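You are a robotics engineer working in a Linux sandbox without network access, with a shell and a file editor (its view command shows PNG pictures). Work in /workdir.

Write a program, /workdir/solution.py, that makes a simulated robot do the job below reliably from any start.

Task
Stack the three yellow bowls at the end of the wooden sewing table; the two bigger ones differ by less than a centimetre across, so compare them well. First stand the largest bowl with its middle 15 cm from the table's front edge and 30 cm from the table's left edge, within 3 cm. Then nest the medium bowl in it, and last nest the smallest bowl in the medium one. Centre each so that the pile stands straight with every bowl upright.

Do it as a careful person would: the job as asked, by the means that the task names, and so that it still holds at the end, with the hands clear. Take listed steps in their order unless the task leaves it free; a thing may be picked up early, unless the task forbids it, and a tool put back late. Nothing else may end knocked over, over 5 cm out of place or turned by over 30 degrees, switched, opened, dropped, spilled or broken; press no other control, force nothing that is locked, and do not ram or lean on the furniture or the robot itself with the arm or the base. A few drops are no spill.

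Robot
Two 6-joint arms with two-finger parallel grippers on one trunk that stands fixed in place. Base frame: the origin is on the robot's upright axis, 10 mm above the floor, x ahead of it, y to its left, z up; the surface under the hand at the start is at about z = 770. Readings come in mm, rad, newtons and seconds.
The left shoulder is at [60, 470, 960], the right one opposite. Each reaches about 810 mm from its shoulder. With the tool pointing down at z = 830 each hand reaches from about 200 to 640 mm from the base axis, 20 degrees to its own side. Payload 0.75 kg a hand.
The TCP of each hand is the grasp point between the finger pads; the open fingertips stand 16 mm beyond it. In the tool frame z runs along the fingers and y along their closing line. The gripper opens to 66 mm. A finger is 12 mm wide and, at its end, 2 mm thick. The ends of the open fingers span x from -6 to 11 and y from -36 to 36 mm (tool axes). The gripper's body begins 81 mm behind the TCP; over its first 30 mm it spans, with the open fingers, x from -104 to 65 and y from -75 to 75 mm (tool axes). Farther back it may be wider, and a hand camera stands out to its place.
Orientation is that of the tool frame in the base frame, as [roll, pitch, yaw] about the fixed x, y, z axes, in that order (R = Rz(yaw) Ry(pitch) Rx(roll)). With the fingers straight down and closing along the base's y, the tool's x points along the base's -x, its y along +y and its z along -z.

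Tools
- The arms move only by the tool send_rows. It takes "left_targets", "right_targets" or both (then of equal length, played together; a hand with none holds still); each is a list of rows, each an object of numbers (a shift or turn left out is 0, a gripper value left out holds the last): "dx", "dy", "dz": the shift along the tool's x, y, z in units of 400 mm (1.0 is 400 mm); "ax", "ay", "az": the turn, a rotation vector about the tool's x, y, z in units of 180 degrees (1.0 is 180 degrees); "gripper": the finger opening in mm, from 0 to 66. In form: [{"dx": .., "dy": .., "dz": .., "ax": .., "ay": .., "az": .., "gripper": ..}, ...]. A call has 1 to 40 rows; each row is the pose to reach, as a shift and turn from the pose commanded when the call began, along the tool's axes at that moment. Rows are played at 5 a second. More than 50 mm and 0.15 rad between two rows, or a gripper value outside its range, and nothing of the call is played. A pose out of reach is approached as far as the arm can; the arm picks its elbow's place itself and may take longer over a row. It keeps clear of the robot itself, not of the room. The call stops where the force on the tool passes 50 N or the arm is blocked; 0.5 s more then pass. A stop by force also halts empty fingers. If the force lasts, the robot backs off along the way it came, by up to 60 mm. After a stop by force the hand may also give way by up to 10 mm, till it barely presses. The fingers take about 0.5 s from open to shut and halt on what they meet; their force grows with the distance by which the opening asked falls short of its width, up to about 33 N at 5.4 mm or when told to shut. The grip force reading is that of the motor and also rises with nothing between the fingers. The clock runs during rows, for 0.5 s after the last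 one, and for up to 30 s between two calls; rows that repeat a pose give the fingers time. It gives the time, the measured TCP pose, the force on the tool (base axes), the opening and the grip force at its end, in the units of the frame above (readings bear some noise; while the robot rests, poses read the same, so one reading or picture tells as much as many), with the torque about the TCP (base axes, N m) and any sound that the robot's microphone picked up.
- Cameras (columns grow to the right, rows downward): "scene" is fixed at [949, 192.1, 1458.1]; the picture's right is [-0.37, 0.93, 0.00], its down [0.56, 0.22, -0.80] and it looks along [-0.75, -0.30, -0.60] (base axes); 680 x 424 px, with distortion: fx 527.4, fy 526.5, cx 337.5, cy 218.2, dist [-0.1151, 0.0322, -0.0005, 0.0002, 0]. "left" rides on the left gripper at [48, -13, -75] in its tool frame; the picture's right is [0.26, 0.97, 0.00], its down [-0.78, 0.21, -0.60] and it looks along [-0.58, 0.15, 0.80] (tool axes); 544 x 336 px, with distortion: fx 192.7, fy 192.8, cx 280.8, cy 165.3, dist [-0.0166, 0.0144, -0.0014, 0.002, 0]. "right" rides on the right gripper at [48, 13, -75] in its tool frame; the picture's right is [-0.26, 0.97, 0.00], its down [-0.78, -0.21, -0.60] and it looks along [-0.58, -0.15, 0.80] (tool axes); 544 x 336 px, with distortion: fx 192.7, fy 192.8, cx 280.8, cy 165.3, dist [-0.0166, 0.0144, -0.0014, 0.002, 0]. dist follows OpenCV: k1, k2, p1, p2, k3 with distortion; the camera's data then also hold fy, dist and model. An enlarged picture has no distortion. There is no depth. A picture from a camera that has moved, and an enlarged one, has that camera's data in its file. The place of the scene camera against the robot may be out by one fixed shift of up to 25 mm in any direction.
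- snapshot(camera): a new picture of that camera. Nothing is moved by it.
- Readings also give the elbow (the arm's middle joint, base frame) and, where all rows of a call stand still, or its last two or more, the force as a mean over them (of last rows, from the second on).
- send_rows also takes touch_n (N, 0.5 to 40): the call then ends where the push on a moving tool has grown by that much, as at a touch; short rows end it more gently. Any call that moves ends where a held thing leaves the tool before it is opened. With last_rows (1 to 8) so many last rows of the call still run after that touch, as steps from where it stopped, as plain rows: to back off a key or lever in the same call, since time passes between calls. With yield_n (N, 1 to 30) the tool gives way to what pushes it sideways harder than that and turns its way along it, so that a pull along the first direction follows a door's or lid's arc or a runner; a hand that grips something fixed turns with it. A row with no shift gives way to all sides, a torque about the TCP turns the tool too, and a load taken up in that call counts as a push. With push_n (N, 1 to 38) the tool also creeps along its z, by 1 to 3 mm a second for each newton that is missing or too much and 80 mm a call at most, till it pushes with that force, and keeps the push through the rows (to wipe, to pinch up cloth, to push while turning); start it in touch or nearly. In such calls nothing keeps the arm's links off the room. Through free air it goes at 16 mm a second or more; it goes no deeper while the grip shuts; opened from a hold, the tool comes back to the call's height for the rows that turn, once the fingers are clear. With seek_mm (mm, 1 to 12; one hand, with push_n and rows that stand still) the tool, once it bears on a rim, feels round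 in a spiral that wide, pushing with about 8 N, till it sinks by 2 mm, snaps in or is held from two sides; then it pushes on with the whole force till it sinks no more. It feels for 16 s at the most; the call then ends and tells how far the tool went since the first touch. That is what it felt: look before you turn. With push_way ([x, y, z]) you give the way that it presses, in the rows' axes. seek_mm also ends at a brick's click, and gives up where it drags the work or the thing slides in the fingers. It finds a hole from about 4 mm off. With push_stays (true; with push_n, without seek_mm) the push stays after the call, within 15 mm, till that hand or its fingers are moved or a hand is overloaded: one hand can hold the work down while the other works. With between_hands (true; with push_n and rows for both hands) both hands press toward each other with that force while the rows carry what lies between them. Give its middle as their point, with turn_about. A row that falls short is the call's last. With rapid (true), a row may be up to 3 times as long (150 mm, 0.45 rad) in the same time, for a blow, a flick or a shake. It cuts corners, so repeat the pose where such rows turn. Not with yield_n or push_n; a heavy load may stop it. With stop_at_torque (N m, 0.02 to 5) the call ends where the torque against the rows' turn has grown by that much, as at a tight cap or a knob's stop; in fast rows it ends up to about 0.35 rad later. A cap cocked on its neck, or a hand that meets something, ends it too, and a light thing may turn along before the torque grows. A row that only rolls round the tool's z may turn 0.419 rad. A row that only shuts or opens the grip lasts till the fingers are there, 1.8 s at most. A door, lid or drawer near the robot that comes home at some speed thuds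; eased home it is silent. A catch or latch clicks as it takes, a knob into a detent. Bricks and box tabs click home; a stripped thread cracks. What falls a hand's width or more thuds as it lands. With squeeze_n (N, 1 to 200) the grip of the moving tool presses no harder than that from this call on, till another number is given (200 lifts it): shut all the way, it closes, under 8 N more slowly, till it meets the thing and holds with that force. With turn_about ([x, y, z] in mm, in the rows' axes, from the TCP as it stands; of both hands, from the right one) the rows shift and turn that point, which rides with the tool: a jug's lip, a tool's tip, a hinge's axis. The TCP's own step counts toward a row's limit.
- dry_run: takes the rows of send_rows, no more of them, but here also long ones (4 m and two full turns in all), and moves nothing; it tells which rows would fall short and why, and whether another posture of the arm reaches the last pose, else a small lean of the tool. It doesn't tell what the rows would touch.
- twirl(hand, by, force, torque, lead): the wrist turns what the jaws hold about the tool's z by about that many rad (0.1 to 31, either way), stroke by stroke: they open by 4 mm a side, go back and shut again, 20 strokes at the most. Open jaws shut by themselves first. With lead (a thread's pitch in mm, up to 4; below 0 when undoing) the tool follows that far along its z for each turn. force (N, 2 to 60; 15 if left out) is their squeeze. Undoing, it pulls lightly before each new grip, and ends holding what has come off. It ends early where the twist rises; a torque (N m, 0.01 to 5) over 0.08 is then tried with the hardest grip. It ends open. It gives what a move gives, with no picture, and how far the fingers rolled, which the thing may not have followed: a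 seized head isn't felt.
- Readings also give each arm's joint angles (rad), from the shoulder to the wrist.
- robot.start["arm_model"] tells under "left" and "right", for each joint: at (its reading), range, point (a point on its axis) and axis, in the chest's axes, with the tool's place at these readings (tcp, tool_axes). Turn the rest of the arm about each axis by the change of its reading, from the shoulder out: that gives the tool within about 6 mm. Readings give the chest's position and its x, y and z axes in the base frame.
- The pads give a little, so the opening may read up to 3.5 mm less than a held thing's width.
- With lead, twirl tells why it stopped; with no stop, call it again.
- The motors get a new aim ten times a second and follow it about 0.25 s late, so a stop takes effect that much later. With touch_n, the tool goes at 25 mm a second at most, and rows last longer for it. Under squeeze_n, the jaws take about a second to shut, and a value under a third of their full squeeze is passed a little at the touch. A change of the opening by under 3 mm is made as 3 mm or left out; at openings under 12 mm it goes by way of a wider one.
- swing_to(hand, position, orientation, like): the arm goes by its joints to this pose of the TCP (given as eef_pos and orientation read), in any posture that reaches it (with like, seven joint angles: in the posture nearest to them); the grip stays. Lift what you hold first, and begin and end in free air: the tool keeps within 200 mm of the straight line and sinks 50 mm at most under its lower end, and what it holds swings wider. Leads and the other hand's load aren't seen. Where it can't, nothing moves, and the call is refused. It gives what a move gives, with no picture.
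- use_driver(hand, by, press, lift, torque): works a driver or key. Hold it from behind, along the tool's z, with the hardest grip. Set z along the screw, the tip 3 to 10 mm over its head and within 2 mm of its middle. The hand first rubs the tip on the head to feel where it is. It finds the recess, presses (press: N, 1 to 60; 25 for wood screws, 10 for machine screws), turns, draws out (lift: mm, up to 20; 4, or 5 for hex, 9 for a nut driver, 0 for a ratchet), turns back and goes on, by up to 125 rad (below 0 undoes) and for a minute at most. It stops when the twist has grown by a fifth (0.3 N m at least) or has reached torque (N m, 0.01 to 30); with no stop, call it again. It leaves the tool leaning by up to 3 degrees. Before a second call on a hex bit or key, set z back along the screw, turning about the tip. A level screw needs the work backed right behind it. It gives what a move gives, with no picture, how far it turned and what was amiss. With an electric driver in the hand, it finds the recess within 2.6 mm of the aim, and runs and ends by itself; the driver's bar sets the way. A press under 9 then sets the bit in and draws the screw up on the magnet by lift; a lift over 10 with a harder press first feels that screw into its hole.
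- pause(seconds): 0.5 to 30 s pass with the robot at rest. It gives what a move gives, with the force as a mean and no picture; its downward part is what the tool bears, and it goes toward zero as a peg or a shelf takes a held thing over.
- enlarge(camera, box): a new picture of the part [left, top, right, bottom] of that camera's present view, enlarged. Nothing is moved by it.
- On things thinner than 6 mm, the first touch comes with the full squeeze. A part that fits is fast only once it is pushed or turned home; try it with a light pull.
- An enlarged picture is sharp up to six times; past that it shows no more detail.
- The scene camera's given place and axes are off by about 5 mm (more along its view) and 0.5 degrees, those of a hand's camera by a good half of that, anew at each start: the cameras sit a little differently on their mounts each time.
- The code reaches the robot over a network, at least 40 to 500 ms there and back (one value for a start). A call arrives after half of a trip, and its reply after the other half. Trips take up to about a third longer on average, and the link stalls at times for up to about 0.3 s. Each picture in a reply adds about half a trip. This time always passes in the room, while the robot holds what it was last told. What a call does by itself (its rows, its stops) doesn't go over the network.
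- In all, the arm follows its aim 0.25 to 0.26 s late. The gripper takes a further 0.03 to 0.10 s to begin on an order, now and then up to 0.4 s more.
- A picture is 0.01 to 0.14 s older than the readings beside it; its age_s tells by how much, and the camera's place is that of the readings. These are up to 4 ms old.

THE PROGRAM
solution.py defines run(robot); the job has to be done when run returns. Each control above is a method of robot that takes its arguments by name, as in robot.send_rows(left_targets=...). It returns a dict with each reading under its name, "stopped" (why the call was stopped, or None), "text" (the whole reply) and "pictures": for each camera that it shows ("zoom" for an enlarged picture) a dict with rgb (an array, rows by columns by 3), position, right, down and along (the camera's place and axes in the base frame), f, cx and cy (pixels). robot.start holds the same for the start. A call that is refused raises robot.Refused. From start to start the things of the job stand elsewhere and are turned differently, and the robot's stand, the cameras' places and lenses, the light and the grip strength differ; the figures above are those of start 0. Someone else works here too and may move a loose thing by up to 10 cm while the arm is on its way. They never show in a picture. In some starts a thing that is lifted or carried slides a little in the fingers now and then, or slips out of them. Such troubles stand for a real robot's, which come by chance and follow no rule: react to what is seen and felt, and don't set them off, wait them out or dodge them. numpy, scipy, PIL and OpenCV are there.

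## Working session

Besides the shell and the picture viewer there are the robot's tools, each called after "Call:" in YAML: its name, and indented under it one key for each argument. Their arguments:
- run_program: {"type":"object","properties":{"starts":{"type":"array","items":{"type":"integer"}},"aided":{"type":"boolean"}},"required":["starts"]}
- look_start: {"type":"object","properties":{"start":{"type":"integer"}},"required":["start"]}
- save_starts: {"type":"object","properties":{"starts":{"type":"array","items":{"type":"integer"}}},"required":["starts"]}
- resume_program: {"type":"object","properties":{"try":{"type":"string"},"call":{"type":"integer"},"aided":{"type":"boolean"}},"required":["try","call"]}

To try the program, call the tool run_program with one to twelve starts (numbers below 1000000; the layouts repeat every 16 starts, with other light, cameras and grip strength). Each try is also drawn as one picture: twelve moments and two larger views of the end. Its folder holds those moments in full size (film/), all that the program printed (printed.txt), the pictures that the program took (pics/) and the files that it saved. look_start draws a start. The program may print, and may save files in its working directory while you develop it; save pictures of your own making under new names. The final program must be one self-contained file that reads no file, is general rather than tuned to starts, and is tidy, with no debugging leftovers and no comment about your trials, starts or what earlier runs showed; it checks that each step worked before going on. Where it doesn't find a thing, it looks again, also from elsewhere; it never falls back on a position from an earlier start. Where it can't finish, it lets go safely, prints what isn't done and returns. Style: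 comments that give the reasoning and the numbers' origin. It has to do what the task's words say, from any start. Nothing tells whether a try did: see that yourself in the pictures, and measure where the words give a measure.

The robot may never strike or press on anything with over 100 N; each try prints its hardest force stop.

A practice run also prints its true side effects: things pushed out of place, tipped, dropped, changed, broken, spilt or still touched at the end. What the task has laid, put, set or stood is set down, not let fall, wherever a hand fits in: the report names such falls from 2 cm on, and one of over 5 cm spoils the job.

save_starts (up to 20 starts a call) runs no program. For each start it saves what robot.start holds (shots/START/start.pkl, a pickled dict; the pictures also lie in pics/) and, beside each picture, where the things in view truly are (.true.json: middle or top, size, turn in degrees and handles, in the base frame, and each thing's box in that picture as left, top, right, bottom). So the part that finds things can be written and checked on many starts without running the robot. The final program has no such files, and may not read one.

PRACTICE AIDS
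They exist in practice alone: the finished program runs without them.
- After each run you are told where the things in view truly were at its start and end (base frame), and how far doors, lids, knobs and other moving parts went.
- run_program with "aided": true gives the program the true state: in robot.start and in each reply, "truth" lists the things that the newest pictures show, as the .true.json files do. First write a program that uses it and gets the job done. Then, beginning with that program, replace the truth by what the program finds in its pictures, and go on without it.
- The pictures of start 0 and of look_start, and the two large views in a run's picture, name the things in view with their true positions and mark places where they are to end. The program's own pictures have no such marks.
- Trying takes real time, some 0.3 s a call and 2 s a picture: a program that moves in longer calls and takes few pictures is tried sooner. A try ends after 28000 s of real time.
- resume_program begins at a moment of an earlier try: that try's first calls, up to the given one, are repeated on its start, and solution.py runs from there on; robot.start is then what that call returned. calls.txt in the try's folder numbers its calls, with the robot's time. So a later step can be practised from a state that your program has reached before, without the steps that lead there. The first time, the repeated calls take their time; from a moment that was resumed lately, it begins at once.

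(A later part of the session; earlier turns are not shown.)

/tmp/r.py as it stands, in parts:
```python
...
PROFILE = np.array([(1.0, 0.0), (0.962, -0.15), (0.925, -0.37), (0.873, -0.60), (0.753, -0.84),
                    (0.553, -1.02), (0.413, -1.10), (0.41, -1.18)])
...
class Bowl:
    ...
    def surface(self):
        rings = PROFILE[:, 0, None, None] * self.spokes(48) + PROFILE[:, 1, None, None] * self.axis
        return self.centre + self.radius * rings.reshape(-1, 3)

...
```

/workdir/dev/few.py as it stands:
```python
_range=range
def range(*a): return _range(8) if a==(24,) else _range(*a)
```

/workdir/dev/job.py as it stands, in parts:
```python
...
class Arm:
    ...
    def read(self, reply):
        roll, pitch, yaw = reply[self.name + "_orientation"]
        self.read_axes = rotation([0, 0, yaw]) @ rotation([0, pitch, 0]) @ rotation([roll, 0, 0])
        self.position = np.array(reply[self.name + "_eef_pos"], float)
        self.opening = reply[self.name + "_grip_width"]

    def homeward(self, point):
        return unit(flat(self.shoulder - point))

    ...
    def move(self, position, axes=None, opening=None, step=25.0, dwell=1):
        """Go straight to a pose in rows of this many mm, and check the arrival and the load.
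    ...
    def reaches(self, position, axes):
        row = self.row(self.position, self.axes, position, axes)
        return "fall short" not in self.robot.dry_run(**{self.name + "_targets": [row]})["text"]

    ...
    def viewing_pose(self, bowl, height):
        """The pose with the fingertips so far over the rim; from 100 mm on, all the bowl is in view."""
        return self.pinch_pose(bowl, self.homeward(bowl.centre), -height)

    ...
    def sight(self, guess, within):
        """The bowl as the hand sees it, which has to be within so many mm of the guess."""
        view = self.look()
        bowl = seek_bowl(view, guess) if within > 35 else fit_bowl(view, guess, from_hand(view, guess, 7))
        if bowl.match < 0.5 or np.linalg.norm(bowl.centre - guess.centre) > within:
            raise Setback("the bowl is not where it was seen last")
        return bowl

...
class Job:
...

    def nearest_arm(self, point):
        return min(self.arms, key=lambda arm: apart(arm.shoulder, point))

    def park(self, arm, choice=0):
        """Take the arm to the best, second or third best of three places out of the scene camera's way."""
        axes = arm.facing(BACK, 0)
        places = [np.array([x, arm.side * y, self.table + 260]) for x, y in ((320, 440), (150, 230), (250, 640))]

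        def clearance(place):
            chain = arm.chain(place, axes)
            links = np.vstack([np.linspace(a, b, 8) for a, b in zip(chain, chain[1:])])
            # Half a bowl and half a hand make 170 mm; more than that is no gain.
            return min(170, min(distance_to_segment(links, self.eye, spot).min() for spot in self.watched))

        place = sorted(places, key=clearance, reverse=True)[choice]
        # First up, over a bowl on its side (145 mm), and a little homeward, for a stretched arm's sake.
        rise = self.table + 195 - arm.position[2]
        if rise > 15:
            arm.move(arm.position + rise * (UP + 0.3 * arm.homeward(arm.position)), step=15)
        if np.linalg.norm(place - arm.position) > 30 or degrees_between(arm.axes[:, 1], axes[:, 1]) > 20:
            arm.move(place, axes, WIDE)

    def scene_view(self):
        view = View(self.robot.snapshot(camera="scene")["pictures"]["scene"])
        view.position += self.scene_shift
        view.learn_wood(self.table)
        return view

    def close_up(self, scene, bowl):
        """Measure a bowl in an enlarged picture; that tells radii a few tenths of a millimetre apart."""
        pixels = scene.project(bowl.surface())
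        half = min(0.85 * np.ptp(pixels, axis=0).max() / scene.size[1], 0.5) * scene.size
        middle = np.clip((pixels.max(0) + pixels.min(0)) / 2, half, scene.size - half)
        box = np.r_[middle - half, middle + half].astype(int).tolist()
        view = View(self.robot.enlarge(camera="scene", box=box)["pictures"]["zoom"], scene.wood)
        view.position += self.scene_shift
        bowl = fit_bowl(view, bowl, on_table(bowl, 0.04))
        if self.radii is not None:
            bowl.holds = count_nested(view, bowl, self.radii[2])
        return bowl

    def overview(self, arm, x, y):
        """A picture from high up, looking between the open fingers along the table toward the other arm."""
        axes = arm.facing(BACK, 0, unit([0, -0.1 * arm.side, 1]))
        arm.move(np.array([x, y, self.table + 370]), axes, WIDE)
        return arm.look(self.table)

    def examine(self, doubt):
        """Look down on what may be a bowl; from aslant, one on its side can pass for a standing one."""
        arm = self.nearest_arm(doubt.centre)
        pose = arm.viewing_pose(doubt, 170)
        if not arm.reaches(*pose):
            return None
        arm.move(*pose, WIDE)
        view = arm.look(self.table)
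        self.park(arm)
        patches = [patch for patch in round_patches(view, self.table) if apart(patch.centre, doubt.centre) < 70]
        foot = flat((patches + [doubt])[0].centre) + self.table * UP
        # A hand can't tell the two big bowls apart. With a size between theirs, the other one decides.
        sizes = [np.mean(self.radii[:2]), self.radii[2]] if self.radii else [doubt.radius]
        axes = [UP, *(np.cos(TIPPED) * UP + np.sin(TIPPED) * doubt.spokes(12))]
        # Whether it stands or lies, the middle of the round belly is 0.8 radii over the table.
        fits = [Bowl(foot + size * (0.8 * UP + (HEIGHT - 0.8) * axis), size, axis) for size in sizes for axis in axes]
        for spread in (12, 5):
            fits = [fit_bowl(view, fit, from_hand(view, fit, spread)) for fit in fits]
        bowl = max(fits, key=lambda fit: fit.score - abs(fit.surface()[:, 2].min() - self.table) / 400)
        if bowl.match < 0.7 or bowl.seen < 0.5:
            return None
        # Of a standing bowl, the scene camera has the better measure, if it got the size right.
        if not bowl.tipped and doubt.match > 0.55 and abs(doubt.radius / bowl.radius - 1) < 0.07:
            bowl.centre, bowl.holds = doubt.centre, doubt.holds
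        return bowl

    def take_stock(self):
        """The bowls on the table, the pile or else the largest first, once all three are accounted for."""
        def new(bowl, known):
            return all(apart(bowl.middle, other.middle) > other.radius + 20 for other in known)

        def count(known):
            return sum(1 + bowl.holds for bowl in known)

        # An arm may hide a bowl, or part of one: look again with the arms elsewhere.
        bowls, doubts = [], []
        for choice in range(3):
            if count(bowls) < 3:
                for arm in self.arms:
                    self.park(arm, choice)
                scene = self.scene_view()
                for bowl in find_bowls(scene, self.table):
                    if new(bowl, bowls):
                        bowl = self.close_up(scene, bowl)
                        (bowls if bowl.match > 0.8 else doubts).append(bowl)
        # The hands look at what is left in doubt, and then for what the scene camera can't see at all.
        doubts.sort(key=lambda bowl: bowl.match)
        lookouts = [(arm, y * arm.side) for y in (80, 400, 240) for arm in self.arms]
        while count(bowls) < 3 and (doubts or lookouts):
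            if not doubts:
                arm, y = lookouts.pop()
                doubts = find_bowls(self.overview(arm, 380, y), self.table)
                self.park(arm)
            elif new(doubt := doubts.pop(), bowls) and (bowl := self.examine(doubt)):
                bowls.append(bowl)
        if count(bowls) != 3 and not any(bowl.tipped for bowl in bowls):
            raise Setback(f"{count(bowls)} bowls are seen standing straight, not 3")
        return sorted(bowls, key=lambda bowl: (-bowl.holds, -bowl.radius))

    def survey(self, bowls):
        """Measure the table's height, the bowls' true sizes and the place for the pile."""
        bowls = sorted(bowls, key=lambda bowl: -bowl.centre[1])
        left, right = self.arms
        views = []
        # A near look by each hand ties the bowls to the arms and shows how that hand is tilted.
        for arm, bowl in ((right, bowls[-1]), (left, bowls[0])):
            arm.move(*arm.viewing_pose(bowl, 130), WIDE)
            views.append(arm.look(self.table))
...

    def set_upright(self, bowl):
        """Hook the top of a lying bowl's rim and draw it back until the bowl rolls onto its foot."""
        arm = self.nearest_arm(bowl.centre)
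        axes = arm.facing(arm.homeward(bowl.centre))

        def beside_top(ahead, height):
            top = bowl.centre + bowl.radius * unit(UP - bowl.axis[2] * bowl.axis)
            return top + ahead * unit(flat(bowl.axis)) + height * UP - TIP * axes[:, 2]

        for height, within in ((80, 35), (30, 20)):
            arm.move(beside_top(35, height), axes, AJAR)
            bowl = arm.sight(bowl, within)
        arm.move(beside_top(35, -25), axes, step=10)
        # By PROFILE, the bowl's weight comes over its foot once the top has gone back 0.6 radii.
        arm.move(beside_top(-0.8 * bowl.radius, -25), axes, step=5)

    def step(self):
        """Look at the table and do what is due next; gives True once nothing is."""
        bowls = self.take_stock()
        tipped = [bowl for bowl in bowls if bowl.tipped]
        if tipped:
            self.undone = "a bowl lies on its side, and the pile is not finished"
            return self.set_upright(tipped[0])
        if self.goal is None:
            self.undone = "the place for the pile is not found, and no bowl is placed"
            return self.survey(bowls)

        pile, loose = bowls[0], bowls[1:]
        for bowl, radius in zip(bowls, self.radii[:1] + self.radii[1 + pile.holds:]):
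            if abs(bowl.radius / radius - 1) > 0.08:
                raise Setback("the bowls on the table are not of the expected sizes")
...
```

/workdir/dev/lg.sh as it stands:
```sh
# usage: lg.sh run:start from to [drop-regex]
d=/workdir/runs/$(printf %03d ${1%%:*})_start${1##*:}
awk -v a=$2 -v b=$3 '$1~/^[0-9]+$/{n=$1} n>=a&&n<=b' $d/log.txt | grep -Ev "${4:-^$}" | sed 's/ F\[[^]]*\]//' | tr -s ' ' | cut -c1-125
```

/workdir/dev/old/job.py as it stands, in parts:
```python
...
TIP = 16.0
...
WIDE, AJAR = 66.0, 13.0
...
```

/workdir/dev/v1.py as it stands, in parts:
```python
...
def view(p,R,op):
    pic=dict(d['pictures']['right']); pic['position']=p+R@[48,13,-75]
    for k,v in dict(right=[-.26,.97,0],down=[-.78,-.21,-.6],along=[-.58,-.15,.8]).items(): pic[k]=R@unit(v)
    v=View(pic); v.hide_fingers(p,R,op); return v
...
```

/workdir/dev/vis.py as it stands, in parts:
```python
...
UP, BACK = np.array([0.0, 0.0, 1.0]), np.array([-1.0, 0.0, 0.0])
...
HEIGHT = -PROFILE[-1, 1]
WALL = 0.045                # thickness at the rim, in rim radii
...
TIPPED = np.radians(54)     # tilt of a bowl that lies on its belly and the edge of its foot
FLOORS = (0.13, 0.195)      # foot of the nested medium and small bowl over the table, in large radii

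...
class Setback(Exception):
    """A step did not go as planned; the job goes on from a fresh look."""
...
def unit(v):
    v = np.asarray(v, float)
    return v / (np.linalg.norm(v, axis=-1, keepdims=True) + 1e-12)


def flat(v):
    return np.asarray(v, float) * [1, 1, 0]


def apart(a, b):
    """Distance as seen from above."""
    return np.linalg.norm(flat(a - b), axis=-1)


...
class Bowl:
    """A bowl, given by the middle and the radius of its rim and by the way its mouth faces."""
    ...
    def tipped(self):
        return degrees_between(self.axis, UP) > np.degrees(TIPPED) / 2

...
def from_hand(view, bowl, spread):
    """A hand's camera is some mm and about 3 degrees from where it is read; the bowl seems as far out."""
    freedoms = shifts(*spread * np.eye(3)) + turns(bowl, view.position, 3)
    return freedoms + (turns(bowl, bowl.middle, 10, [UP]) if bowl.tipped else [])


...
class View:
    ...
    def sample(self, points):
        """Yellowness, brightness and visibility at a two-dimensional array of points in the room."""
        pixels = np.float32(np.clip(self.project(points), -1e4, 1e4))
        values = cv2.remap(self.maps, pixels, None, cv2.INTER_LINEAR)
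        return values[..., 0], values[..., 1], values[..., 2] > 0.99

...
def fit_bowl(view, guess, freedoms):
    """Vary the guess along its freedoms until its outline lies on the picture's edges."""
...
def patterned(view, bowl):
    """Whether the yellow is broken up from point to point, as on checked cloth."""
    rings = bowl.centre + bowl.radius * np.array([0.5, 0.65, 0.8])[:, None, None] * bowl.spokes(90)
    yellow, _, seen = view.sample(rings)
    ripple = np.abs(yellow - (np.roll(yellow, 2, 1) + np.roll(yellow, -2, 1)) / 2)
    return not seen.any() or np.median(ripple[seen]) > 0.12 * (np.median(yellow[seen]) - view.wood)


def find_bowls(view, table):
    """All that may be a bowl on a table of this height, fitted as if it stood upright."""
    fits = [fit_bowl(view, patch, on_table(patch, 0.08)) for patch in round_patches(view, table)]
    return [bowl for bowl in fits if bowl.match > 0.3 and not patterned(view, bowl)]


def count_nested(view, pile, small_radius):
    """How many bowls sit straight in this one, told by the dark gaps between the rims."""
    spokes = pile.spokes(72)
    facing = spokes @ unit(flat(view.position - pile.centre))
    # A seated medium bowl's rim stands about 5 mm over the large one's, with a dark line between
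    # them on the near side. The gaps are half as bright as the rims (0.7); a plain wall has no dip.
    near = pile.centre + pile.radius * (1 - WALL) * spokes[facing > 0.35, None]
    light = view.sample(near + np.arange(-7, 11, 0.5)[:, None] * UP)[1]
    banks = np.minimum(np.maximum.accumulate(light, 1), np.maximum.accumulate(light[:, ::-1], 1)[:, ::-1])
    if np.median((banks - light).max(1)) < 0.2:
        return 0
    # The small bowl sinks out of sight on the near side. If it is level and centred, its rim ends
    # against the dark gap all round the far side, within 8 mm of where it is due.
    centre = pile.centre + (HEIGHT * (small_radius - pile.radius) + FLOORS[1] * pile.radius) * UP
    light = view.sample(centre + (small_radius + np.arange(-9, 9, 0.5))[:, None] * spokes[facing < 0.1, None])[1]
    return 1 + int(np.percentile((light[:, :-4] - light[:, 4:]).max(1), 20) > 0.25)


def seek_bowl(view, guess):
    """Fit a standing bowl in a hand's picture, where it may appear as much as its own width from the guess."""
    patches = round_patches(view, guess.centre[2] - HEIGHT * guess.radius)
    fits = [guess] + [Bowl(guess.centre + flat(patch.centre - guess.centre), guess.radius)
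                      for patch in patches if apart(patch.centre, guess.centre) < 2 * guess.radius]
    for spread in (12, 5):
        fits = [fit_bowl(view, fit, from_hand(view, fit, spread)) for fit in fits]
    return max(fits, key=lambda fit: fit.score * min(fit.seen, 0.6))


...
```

```bash
cd /workdir/dev && python3 - <<'E'
s=open('vis.py').read()
def rep(a,b):
    global s
    assert a in s, a
    s=s.replace(a,b)
rep(s[s.index('def count_nested('):s.index('def seek_bowl(')],'''def count_nested(view, pile, small_radius):
    """How many bowls sit in this one, told by the dark gaps between the rims, and whether they are surely straight.

    Within 2 mm the brightness rises by 0.4 to 0.7 from a gap to a rim, and by under 0.05 on a plain wall.
    """
    def rises(points):
        light = view.sample(points)[1]
        return light[:, 4:] - light[:, :-4]

    spokes = pile.spokes(72)
    facing = spokes @ unit(flat(view.position - pile.centre))
    # A seated medium bowl's rim stands about 5 mm over the large one's, with a sharp dark line between
    # them on the near side. Where the bowl is cocked, the line fades softly into its belly.
    near = pile.centre + pile.radius * (1 - WALL) * spokes[facing > 0.35, None]
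    rise = rises(near + np.arange(-7, 13, 0.5)[:, None] * UP)
    line = np.median(np.minimum(np.maximum.accumulate(-rise, 1), rise).max(1))
    if line < 0.1:
        return 0, True
    # The small bowl sinks out of sight on the near side. If it is level and centred, its rim ends
    # against the dark gap all round the far side, within 8 mm of where it is due.
    centre = pile.centre + (HEIGHT * (small_radius - pile.radius) + FLOORS[1] * pile.radius) * UP
    rise = rises(centre + (small_radius - np.arange(-9, 9, 0.5))[:, None] * spokes[facing < 0.1, None])
    return 1 + int(np.percentile(rise.max(1), 20) > 0.25), line > 0.35


''')
rep("FLOORS = (","PERCH = 0.55                # how much higher it lies when it is cocked in a bigger bowl, in rim radii\nFLOORS = (")
open('vis.py','w').write(s)
s=open('job.py').read()
rep('''        """Measure a bowl in an enlarged picture; that tells radii a few tenths of a millimetre apart."""
''','''        """A bowl as measured in an enlarged picture, and whether it is beyond doubt.

        That tells radii a few tenths of a millimetre apart.
        """
''')
rep('''        if self.radii is not None:
            bowl.holds = count_nested(view, bowl, self.radii[2])
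        return bowl
''','''        bowl.holds, straight = count_nested(view, bowl, self.radii[2]) if self.radii else (0, True)
        return bowl, straight and bowl.match > 0.8
''')
rep(s[s.index("        axes = [UP, *(np.cos(TIPPED)"):s.index("        # Of a standing bowl, the scene camera has")],'''        lying = np.cos(TIPPED) * UP + np.sin(TIPPED) * doubt.spokes(12)
        # Whether it stands or lies on the table, the middle of its round belly is 0.8 radii up.
        attitudes = [(UP, 0.8)] + [(axis, height) for axis in lying for height in (0.8, 0.8 + PERCH)]
        fits = guesses = [Bowl(foot + size * (height * UP + (HEIGHT - 0.8) * axis), size, axis)
                          for size in sizes for axis, height in attitudes]
        for spread in (12, 5):
            fits = [fit_bowl(view, fit, from_hand(view, fit, spread)) for fit in fits]
        # A wrong size fits as well, but at a wrong height.
        bowl = fits[np.argmax([fit.score - abs(fit.centre - guess.centre)[2] / 400 for fit, guess in zip(fits, guesses)])]
        if bowl.match < 0.75 or bowl.seen < 0.5 or patterned(view, bowl):
            return None
''')
rep(s[s.index("    def take_stock("):s.index("    def survey(")],'''    def take_stock(self):
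        """The bowls on the table, the pile or else the largest first; or one that is tipped, alone."""
        def new(bowl, known):
            return all(apart(bowl.centre, other.centre) > other.radius + 20 for other in known)

        def count():
            return sum(1 + bowl.holds for bowl in bowls)

        # An arm may hide a bowl, or part of one: look again with the arms elsewhere.
        bowls, doubts, examined = [], [], []
        for choice in range(3):
            if count() < 3:
                for arm in self.arms:
                    self.park(arm, choice)
                scene = self.scene_view()
                for bowl in find_bowls(scene, self.table):
                    if new(bowl, bowls):
                        bowl, sure = self.close_up(scene, bowl)
                        (bowls if sure else doubts).append(bowl)
        # The hands look at what is left in doubt, into the pile, and for what the scene camera can't see.
        doubts = sorted(doubts, key=lambda bowl: -bowl.match) + [bowl for bowl in bowls if bowl.holds]
        lookouts = [(arm, y * arm.side) for y in (240, 400, 80) for arm in self.arms]
        while count() < 3 and (doubts or lookouts):
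            if not doubts:
                arm, y = lookouts.pop(0)
                found = find_bowls(self.overview(arm, 380, y), self.table)
                doubts = [bowl for bowl in found if bowl.match > 0.5 and new(bowl, bowls)]
                self.park(arm)
            elif new(doubt := doubts.pop(0), examined):
                examined.append(doubt)
                bowl = self.examine(doubt)
                if bowl and bowl.tipped:
                    return [bowl]
                if bowl and new(bowl, bowls):
                    bowls.append(bowl)
        if count() != 3:
            raise Setback(f"{count()} bowls are seen standing straight, not 3")
        return sorted(bowls, key=lambda bowl: (-bowl.holds, -bowl.radius))

''')
rep('''        tipped = [bowl for bowl in bowls if bowl.tipped]
        if tipped:
''','''        if bowls[0].tipped:
'''); rep("self.set_upright(tipped[0])","self.set_upright(bowls[0])")
rep("over a bowl on its side (145 mm)","over a cocked bowl (170 mm)"); rep("self.table + 195 -","self.table + 210 -")
open('job.py','w').write(s)
E
python3 mkrun.py 17:28 few.py; sed -n 60,68p ../runs/024_start28/calls.txt | cut -c1-100
```

```text
60 89.2 s pause
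61 89.5 s snapshot
62 91.3 s send_rows
63 93.3 s send_rows
64 97.3 s send_rows
65 97.6 s snapshot
66 98.3 s enlarge
67 98.7 s enlarge
68 102.1 s send_rows
```

Call:
resume_program:
  try: "024_start28"
  call: 63
  aided: true

```text
start 28: the program ran to its end; ended at 547 s after 206 calls; force stops 0; side effects: bowl tipped; picture: runs/025_start28/film.png
truly, at the start (base frame, mm): large bowl middle [445.0, -220.0, 830.0], turned 90.0 degrees; medium bowl middle [351.0, 174.0, 828.0], turned 154.0 degrees; small bowl middle [288.0, -182.0, 819.0], turned 176.0 degrees; marking chalk middle [536.0, -231.0, 790.0], turned -131.0 degrees; coat button middle [555.0, -289.0, 788.0], turned 113.0 degrees; pattern weight middle [555.0, -330.0, 805.0], turned 90.0 degrees; pattern weight middle [575.0, -390.0, 805.0], turned 90.0 degrees; pattern weight middle [555.0, -450.0, 805.0], turned 90.0 degrees; hem piece middle [552.0, -28.0, 786.0], its own corners [[635.0, -102.0, 786.0], [639.0, 36.0, 787.0], [472.0, 43.0, 787.0], [468.0, -94.0, 787.0]], 100% lying open; hand crank machine crank middle [775.0, -335.0, 992.0], turned to 0.0 degrees (shut 0.0, open 360.0)
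truly, at the end (base frame, mm): large bowl middle [416.0, 45.0, 830.0], turned 109.0 degrees; medium bowl middle [427.0, 56.0, 880.0], turned 135.0 degrees; small bowl middle [288.0, -182.0, 819.0], turned 176.0 degrees; pattern weight middle [555.0, -450.0, 805.0], turned 90.0 degrees; pattern weight middle [555.0, -330.0, 805.0], turned 90.0 degrees; pattern weight middle [575.0, -390.0, 805.0], turned 90.0 degrees; coat button middle [555.0, -289.0, 788.0], turned 113.0 degrees; marking chalk middle [536.0, -231.0, 790.0], turned -131.0 degrees; tracing sheet middle [574.0, -610.0, 786.0], its own corners [[664.0, -681.0, 786.0], [665.0, -541.0, 786.0], [485.0, -540.0, 786.0], [484.0, -680.0, 786.0]], 100% lying open
truly, parts that move: hand crank machine crank turns from 0 (shut) to 360 (open) degrees: 0 at the start, 0 to 0 on the way, 0 at the end; hand crank machine bobbin drawer slides from 0 (shut) to 55 (open) mm: 0 at the start, 0 to 0 on the way, 0 at the end; hand crank machine foot lever turns from 0 (shut) to 50 (open) degrees: 0 at the start, 0 to 0 on the way, 0 at the end; hand crank machine needle bar slides from 0 (shut) to 24 (open) mm: 0 at the start, 0 to 0 on the way, 0 at the end; hand crank machine presser foot slides from 0 (shut) to 13 (open) mm: 0 at the start, 0 to 0 on the way, 0 at the end
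Setback: the left arm fell short (no reason given).
Setback: the left arm fell short (no reason given).
Not done: a bowl lies on its side, and the pile is not finished.
```

```bash
cd /workdir/dev && sh lg.sh 25:28 0 200 'fit [^e]|park|pick<|depth|settle|release' | cut -c1-100 | head -30
```

```text
 TRUE l [360 -38 830] tilt 0 foot 786 R 73.5
 TRUE m [369 -25 880] tilt 47 foot 838 R 69.75
 TRUE s [ 288 -182 819] tilt 0 foot 786 R 56.25
 14 t124 r examine<_e n22 at [ 294 -138 1044] err [ 1.4 -2.5 -9.4] w65.7 
 16 fit examine [351.9 -52.2 894.8] R73.6 axis [-47. -61.2 63.6] d [ -8.7 -14.5 22.3] m0.95 s0.88
 stock [([352, -52], 73.6, 0, True)]
 17 t134 r set_upright<step n17 at [ 357 -46 1041] err [ 0.4 -0.2 -6.1] w15.5 
 19 t136 r set_upright<step n3 at [359 -45 995] err [-3.1 0.2 -0.1] w15.5 
 21 t138 r set_upright<step n7 at [360 -44 937] err [ 1.6 -0.8 -0.7] w15.5 
 22 t143 r set_upright<step n20 at [404 40 938] err [3. 0.4 0.1] w15.5 
 TRUE l [396 32 830] tilt 0 foot 786 R 73.5
 TRUE m [406 44 880] tilt 47 foot 838 R 69.75
 38 t178 l examine<_e n22 at [ 326 128 1042] err [ 1.4 0.5 -9.6] w65.9 
 40 fit examine [401.2 47.4 902.7] R73.6 axis [-10.3 81.6 56.8] d [ 3.9 14.2 31.1] m0.80 s0.89
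 stock [([401, 47], 73.6, 0, True)]
 41 t188 l set_upright<step n18 at [ 404 44 1050] err [ 4.1 0.8 -8.8] w16.0 
 43 t190 l set_upright<step n3 at [ 400 48 1007] err [-2.1 0.3 -3.5] w16.0 
 45 t193 l set_upright<step n8 at [405 40 952] err [-1.6 -3. 5.5] w16.0 
 46 t198 l set_upright<step n20 at [365 -38 944] err [ 3.1 1.7 -2.5] w16.0 
 TRUE l [399 35 830] tilt 0 foot 786 R 73.5
 TRUE m [409 47 880] tilt 47 foot 838 R 69.75
 62 t232 l examine<_e n22 at [ 330 132 1043] err [ 2.8 1.8 -9.4] w65.7 
 64 fit examine [404.8 50.1 901.7] R73.6 axis [-6.2 81.9 57. ] d [ 4.8 13.1 30.1] m0.77 s0.89
 stock [([405, 50], 73.6, 0, True)]
 65 t242 l set_upright<step n18 at [ 407 47 1049] err [ 3.8 0.7 -8.3] w16.0 
 67 t244 l set_upright<step n3 at [ 403 50 1006] err [-1.5 0.5 -3. ] w16.0 
 69 t247 l set_upright<step n7 at [409 46 954] err [-2. -3.3 4. ] w16.0 
 70 t251 l set_upright<step n20 at [378 -35 948] err [ 4.2 2.3 -2.3] w16.0 
 TRUE l [403 40 830] tilt 0 foot 786 R 73.5
 TRUE m [413 52 880] tilt 47 foot 838 R 69.75
```

```bash
cd /workdir/dev && python3 - <<'E'
s=open('job.py').read()
def rep(a,b):
    global s
    assert a in s, a
    s=s.replace(a,b)
rep(s[s.index("    def set_upright("):s.index("    def step(")],'''    def set_upright(self, bowl):
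        """Roll a tipped bowl back onto its foot with the fingertips."""
        arm = self.nearest_arm(bowl.centre)
        axes = arm.facing(arm.homeward(bowl.centre))

        def beside_top(ahead, height):
            top = bowl.centre + bowl.radius * unit(UP - bowl.axis[2] * bowl.axis)
            return top + ahead * unit(flat(bowl.axis)) + height * UP - TIP * axes[:, 2]

        if bowl.surface()[:, 2].min() > self.table + PERCH / 2 * bowl.radius:
            # Cocked in the pile, it would drag that along if pulled. Stroked down its back, it drops in.
            stroke = [(-14, -10), (-14, -55)]
        else:
            # Hook the top of the rim. By PROFILE, the weight comes over the foot after 0.6 radii.
            stroke = [(35, -25), (-0.8 * bowl.radius, -25)]
        for height, within in ((80, 35), (30, 20)):
            arm.move(beside_top(35, height), axes, AJAR)
            bowl = arm.sight(bowl, within)
        for point in [(stroke[0][0], 20)] + stroke:
            arm.move(beside_top(*point), axes, 0, step=6)

''')
rep('''            return self.set_upright(bowls[0])
''','''            self.set_upright(bowls[0])
            raise Setback("a bowl was tipped")
''')
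rep('''        arm = self.nearest_arm(doubt.centre)
        pose = arm.viewing_pose(doubt, 170)
        if not arm.reaches(*pose):
            return None
        arm.move(*pose, WIDE)
''','''        arms = [arm for arm in self.by_distance(doubt.centre) if arm.reaches(*arm.viewing_pose(doubt, 170))]
        if not arms:
            return None
        arm = arms[len(self.setbacks) % len(arms)]
        arm.move(*arm.viewing_pose(doubt, 170), WIDE)
''')
rep('''    def nearest_arm(self, point):
        return min(self.arms,''','''    def by_distance(self, point):
        return sorted(self.arms,''')
import re
s=re.sub(r'self\.nearest_arm\((.*?)\)',r'self.by_distance(\1)[0]',s)
open('job.py','w').write(s)
E
python3 mkrun.py 17:28 few.py
```

```text
(no output)
```

Call:
resume_program:
  try: "024_start28"
  call: 63
  aided: true

```text
start 28: the program ran to its end; ended at 462 s after 181 calls; force stops 0; side effects: bowl tipped; picture: runs/026_start28/film.png
truly, at the start (base frame, mm): large bowl middle [445.0, -220.0, 830.0], turned 90.0 degrees; medium bowl middle [351.0, 174.0, 828.0], turned 154.0 degrees; small bowl middle [288.0, -182.0, 819.0], turned 176.0 degrees; marking chalk middle [536.0, -231.0, 790.0], turned -131.0 degrees; coat button middle [555.0, -289.0, 788.0], turned 113.0 degrees; pattern weight middle [555.0, -330.0, 805.0], turned 90.0 degrees; pattern weight middle [575.0, -390.0, 805.0], turned 90.0 degrees; pattern weight middle [555.0, -450.0, 805.0], turned 90.0 degrees; hem piece middle [552.0, -28.0, 786.0], its own corners [[635.0, -102.0, 786.0], [639.0, 36.0, 787.0], [472.0, 43.0, 787.0], [468.0, -94.0, 787.0]], 100% lying open; hand crank machine crank middle [775.0, -335.0, 992.0], turned to 0.0 degrees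 (shut 0.0, open 360.0)
truly, at the end (base frame, mm): large bowl middle [289.0, -156.0, 830.0], turned 125.0 degrees; sewing table top top [474.0, -1130.0, 786.0], turned -90.0 degrees; medium bowl middle [296.0, -143.0, 880.0], turned 151.0 degrees; small bowl middle [237.0, -272.0, 819.0], turned 177.0 degrees; pattern weight middle [555.0, -450.0, 805.0], turned 90.0 degrees; pattern weight middle [555.0, -330.0, 805.0], turned 90.0 degrees; pattern weight middle [575.0, -390.0, 805.0], turned 90.0 degrees; coat button middle [555.0, -289.0, 788.0], turned 113.0 degrees; marking chalk middle [536.0, -231.0, 790.0], turned -131.0 degrees; tracing sheet middle [574.0, -610.0, 786.0], its own corners [[664.0, -681.0, 786.0], [665.0, -541.0, 786.0], [485.0, -540.0, 786.0], [484.0, -680.0, 786.0]], 100% lying open
truly, parts that move: hand crank machine crank turns from 0 (shut) to 360 (open) degrees: 0 at the start, 0 to 0 on the way, 0 at the end; hand crank machine bobbin drawer slides from 0 (shut) to 55 (open) mm: 0 at the start, 0 to 0 on the way, 0 at the end; hand crank machine foot lever turns from 0 (shut) to 50 (open) degrees: 0 at the start, 0 to 0 on the way, 0 at the end; hand crank machine needle bar slides from 0 (shut) to 24 (open) mm: 0 at the start, 0 to 0 on the way, 0 at the end
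Setback: a bowl was tipped.
Setback: the left arm fell short (no reason given).
Setback: a bowl was tipped.
Setback: a bowl was tipped.
Setback: a bowl was tipped.
Setback: a bowl was tipped.
Not done: a bowl lies on its side, and the pile is not finished.
```

```bash
cd /workdir/dev && sh lg.sh 26:28 0 200 'fit [^e]|park|pick<|depth|settle|release' | cut -c1-100 | head -34 | tail -30
```

```text
 17 fit examine [365.6 -37.3 892.6] R73.6 axis [-33.7 -65.4 67.7] d [ -4.7 -13.3 20.8] m0.97 s0.89
 stock [([366, -37], 73.6, 0, True)]
 18 t134 r set_upright<step n18 at [ 373 -29 1031] err [ 3.3 -1.7 -11. ] w15.5 
 20 t136 r set_upright<step n3 at [372 -29 988] err [-0.5 -0.7 -3.4] w15.5 
 22 t140 r set_upright<step n10 at [388 19 987] err [0.5 1.3 3.3] w0.0 
 23 t142 r set_upright<step n7 at [386 18 956] err [-1.3 0.4 2.8] w0.0 
 24 t144 r set_upright<step n9 at [388 19 909] err [0.4 0.5 0.6] w0.0 
Setback: a bowl was tipped.
 TRUE l [352 -55 830] tilt 0 foot 786 R 73.5
 TRUE m [360 -42 880] tilt 47 foot 838 R 69.75
 43 t181 l examine<_e n25 at [ 298 50 1038] err [ 3. 1.7 -14.1] w65.9 
 examine None
 48 t193 l examine<_e n23 at [ 258 -89 1017] err [ 3.1 0.1 -13.2] w65.9 
 50 fit examine [ 288.5 -184. 850.1] R57.3 axis [ 3.4 2.2 99.9] d [0. 0. 0.] m0.99 s1.00
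 51 t204 l overview<take_stock n11 at [ 383 239 1148] err [ 3.3 -1.2 -5.1] w65.9 
 54 t212 r overview<take_stock n19 at [ 384 -239 1148] err [ 3.5 1.2 -5. ] w65.9 
 57 t218 l overview<take_stock n7 at [ 383 401 1149] err [ 2.9 1.3 -3.8] w65.9 
 60 t224 r overview<take_stock n7 at [ 383 -401 1149] err [ 2.8 -0.7 -3.9] w65.9 
 63 t230 l overview<take_stock n17 at [ 374 132 1130] err [ -6.5 52.1 -23.1] w65.9 REACH 
Setback: the left arm fell short (no reason given).
 80 t260 r examine<_e n21 at [ 286 -155 1042] err [ 1.5 -2.8 -10.9] w65.9 
 82 fit examine [344.8 -68.4 894.7] R73.6 axis [-45.3 -59. 66.9] d [ -8.2 -13.3 22.6] m0.98 s0.88
 stock [([345, -68], 73.6, 0, True)]
 83 t270 r set_upright<step n17 at [ 352 -61 1039] err [ 0.3 -0.3 -6.2] w16.0 
 85 t271 r set_upright<step n3 at [354 -60 993] err [-2.3 0.2 -0.2] w16.0 
 87 t275 r set_upright<step n10 at [373 -14 983] err [ 2.4 -0.2 -0.4] w0.0 
 88 t277 r set_upright<step n6 at [370 -15 954] err [-0.2 -1.1 0.8] w0.0 
 89 t280 r set_upright<step n9 at [372 -13 912] err [0.9 1.3 4. ] w0.0 
Setback: a bowl was tipped.
 TRUE l [334 -83 830] tilt 0 foot 786 R 73.5
```

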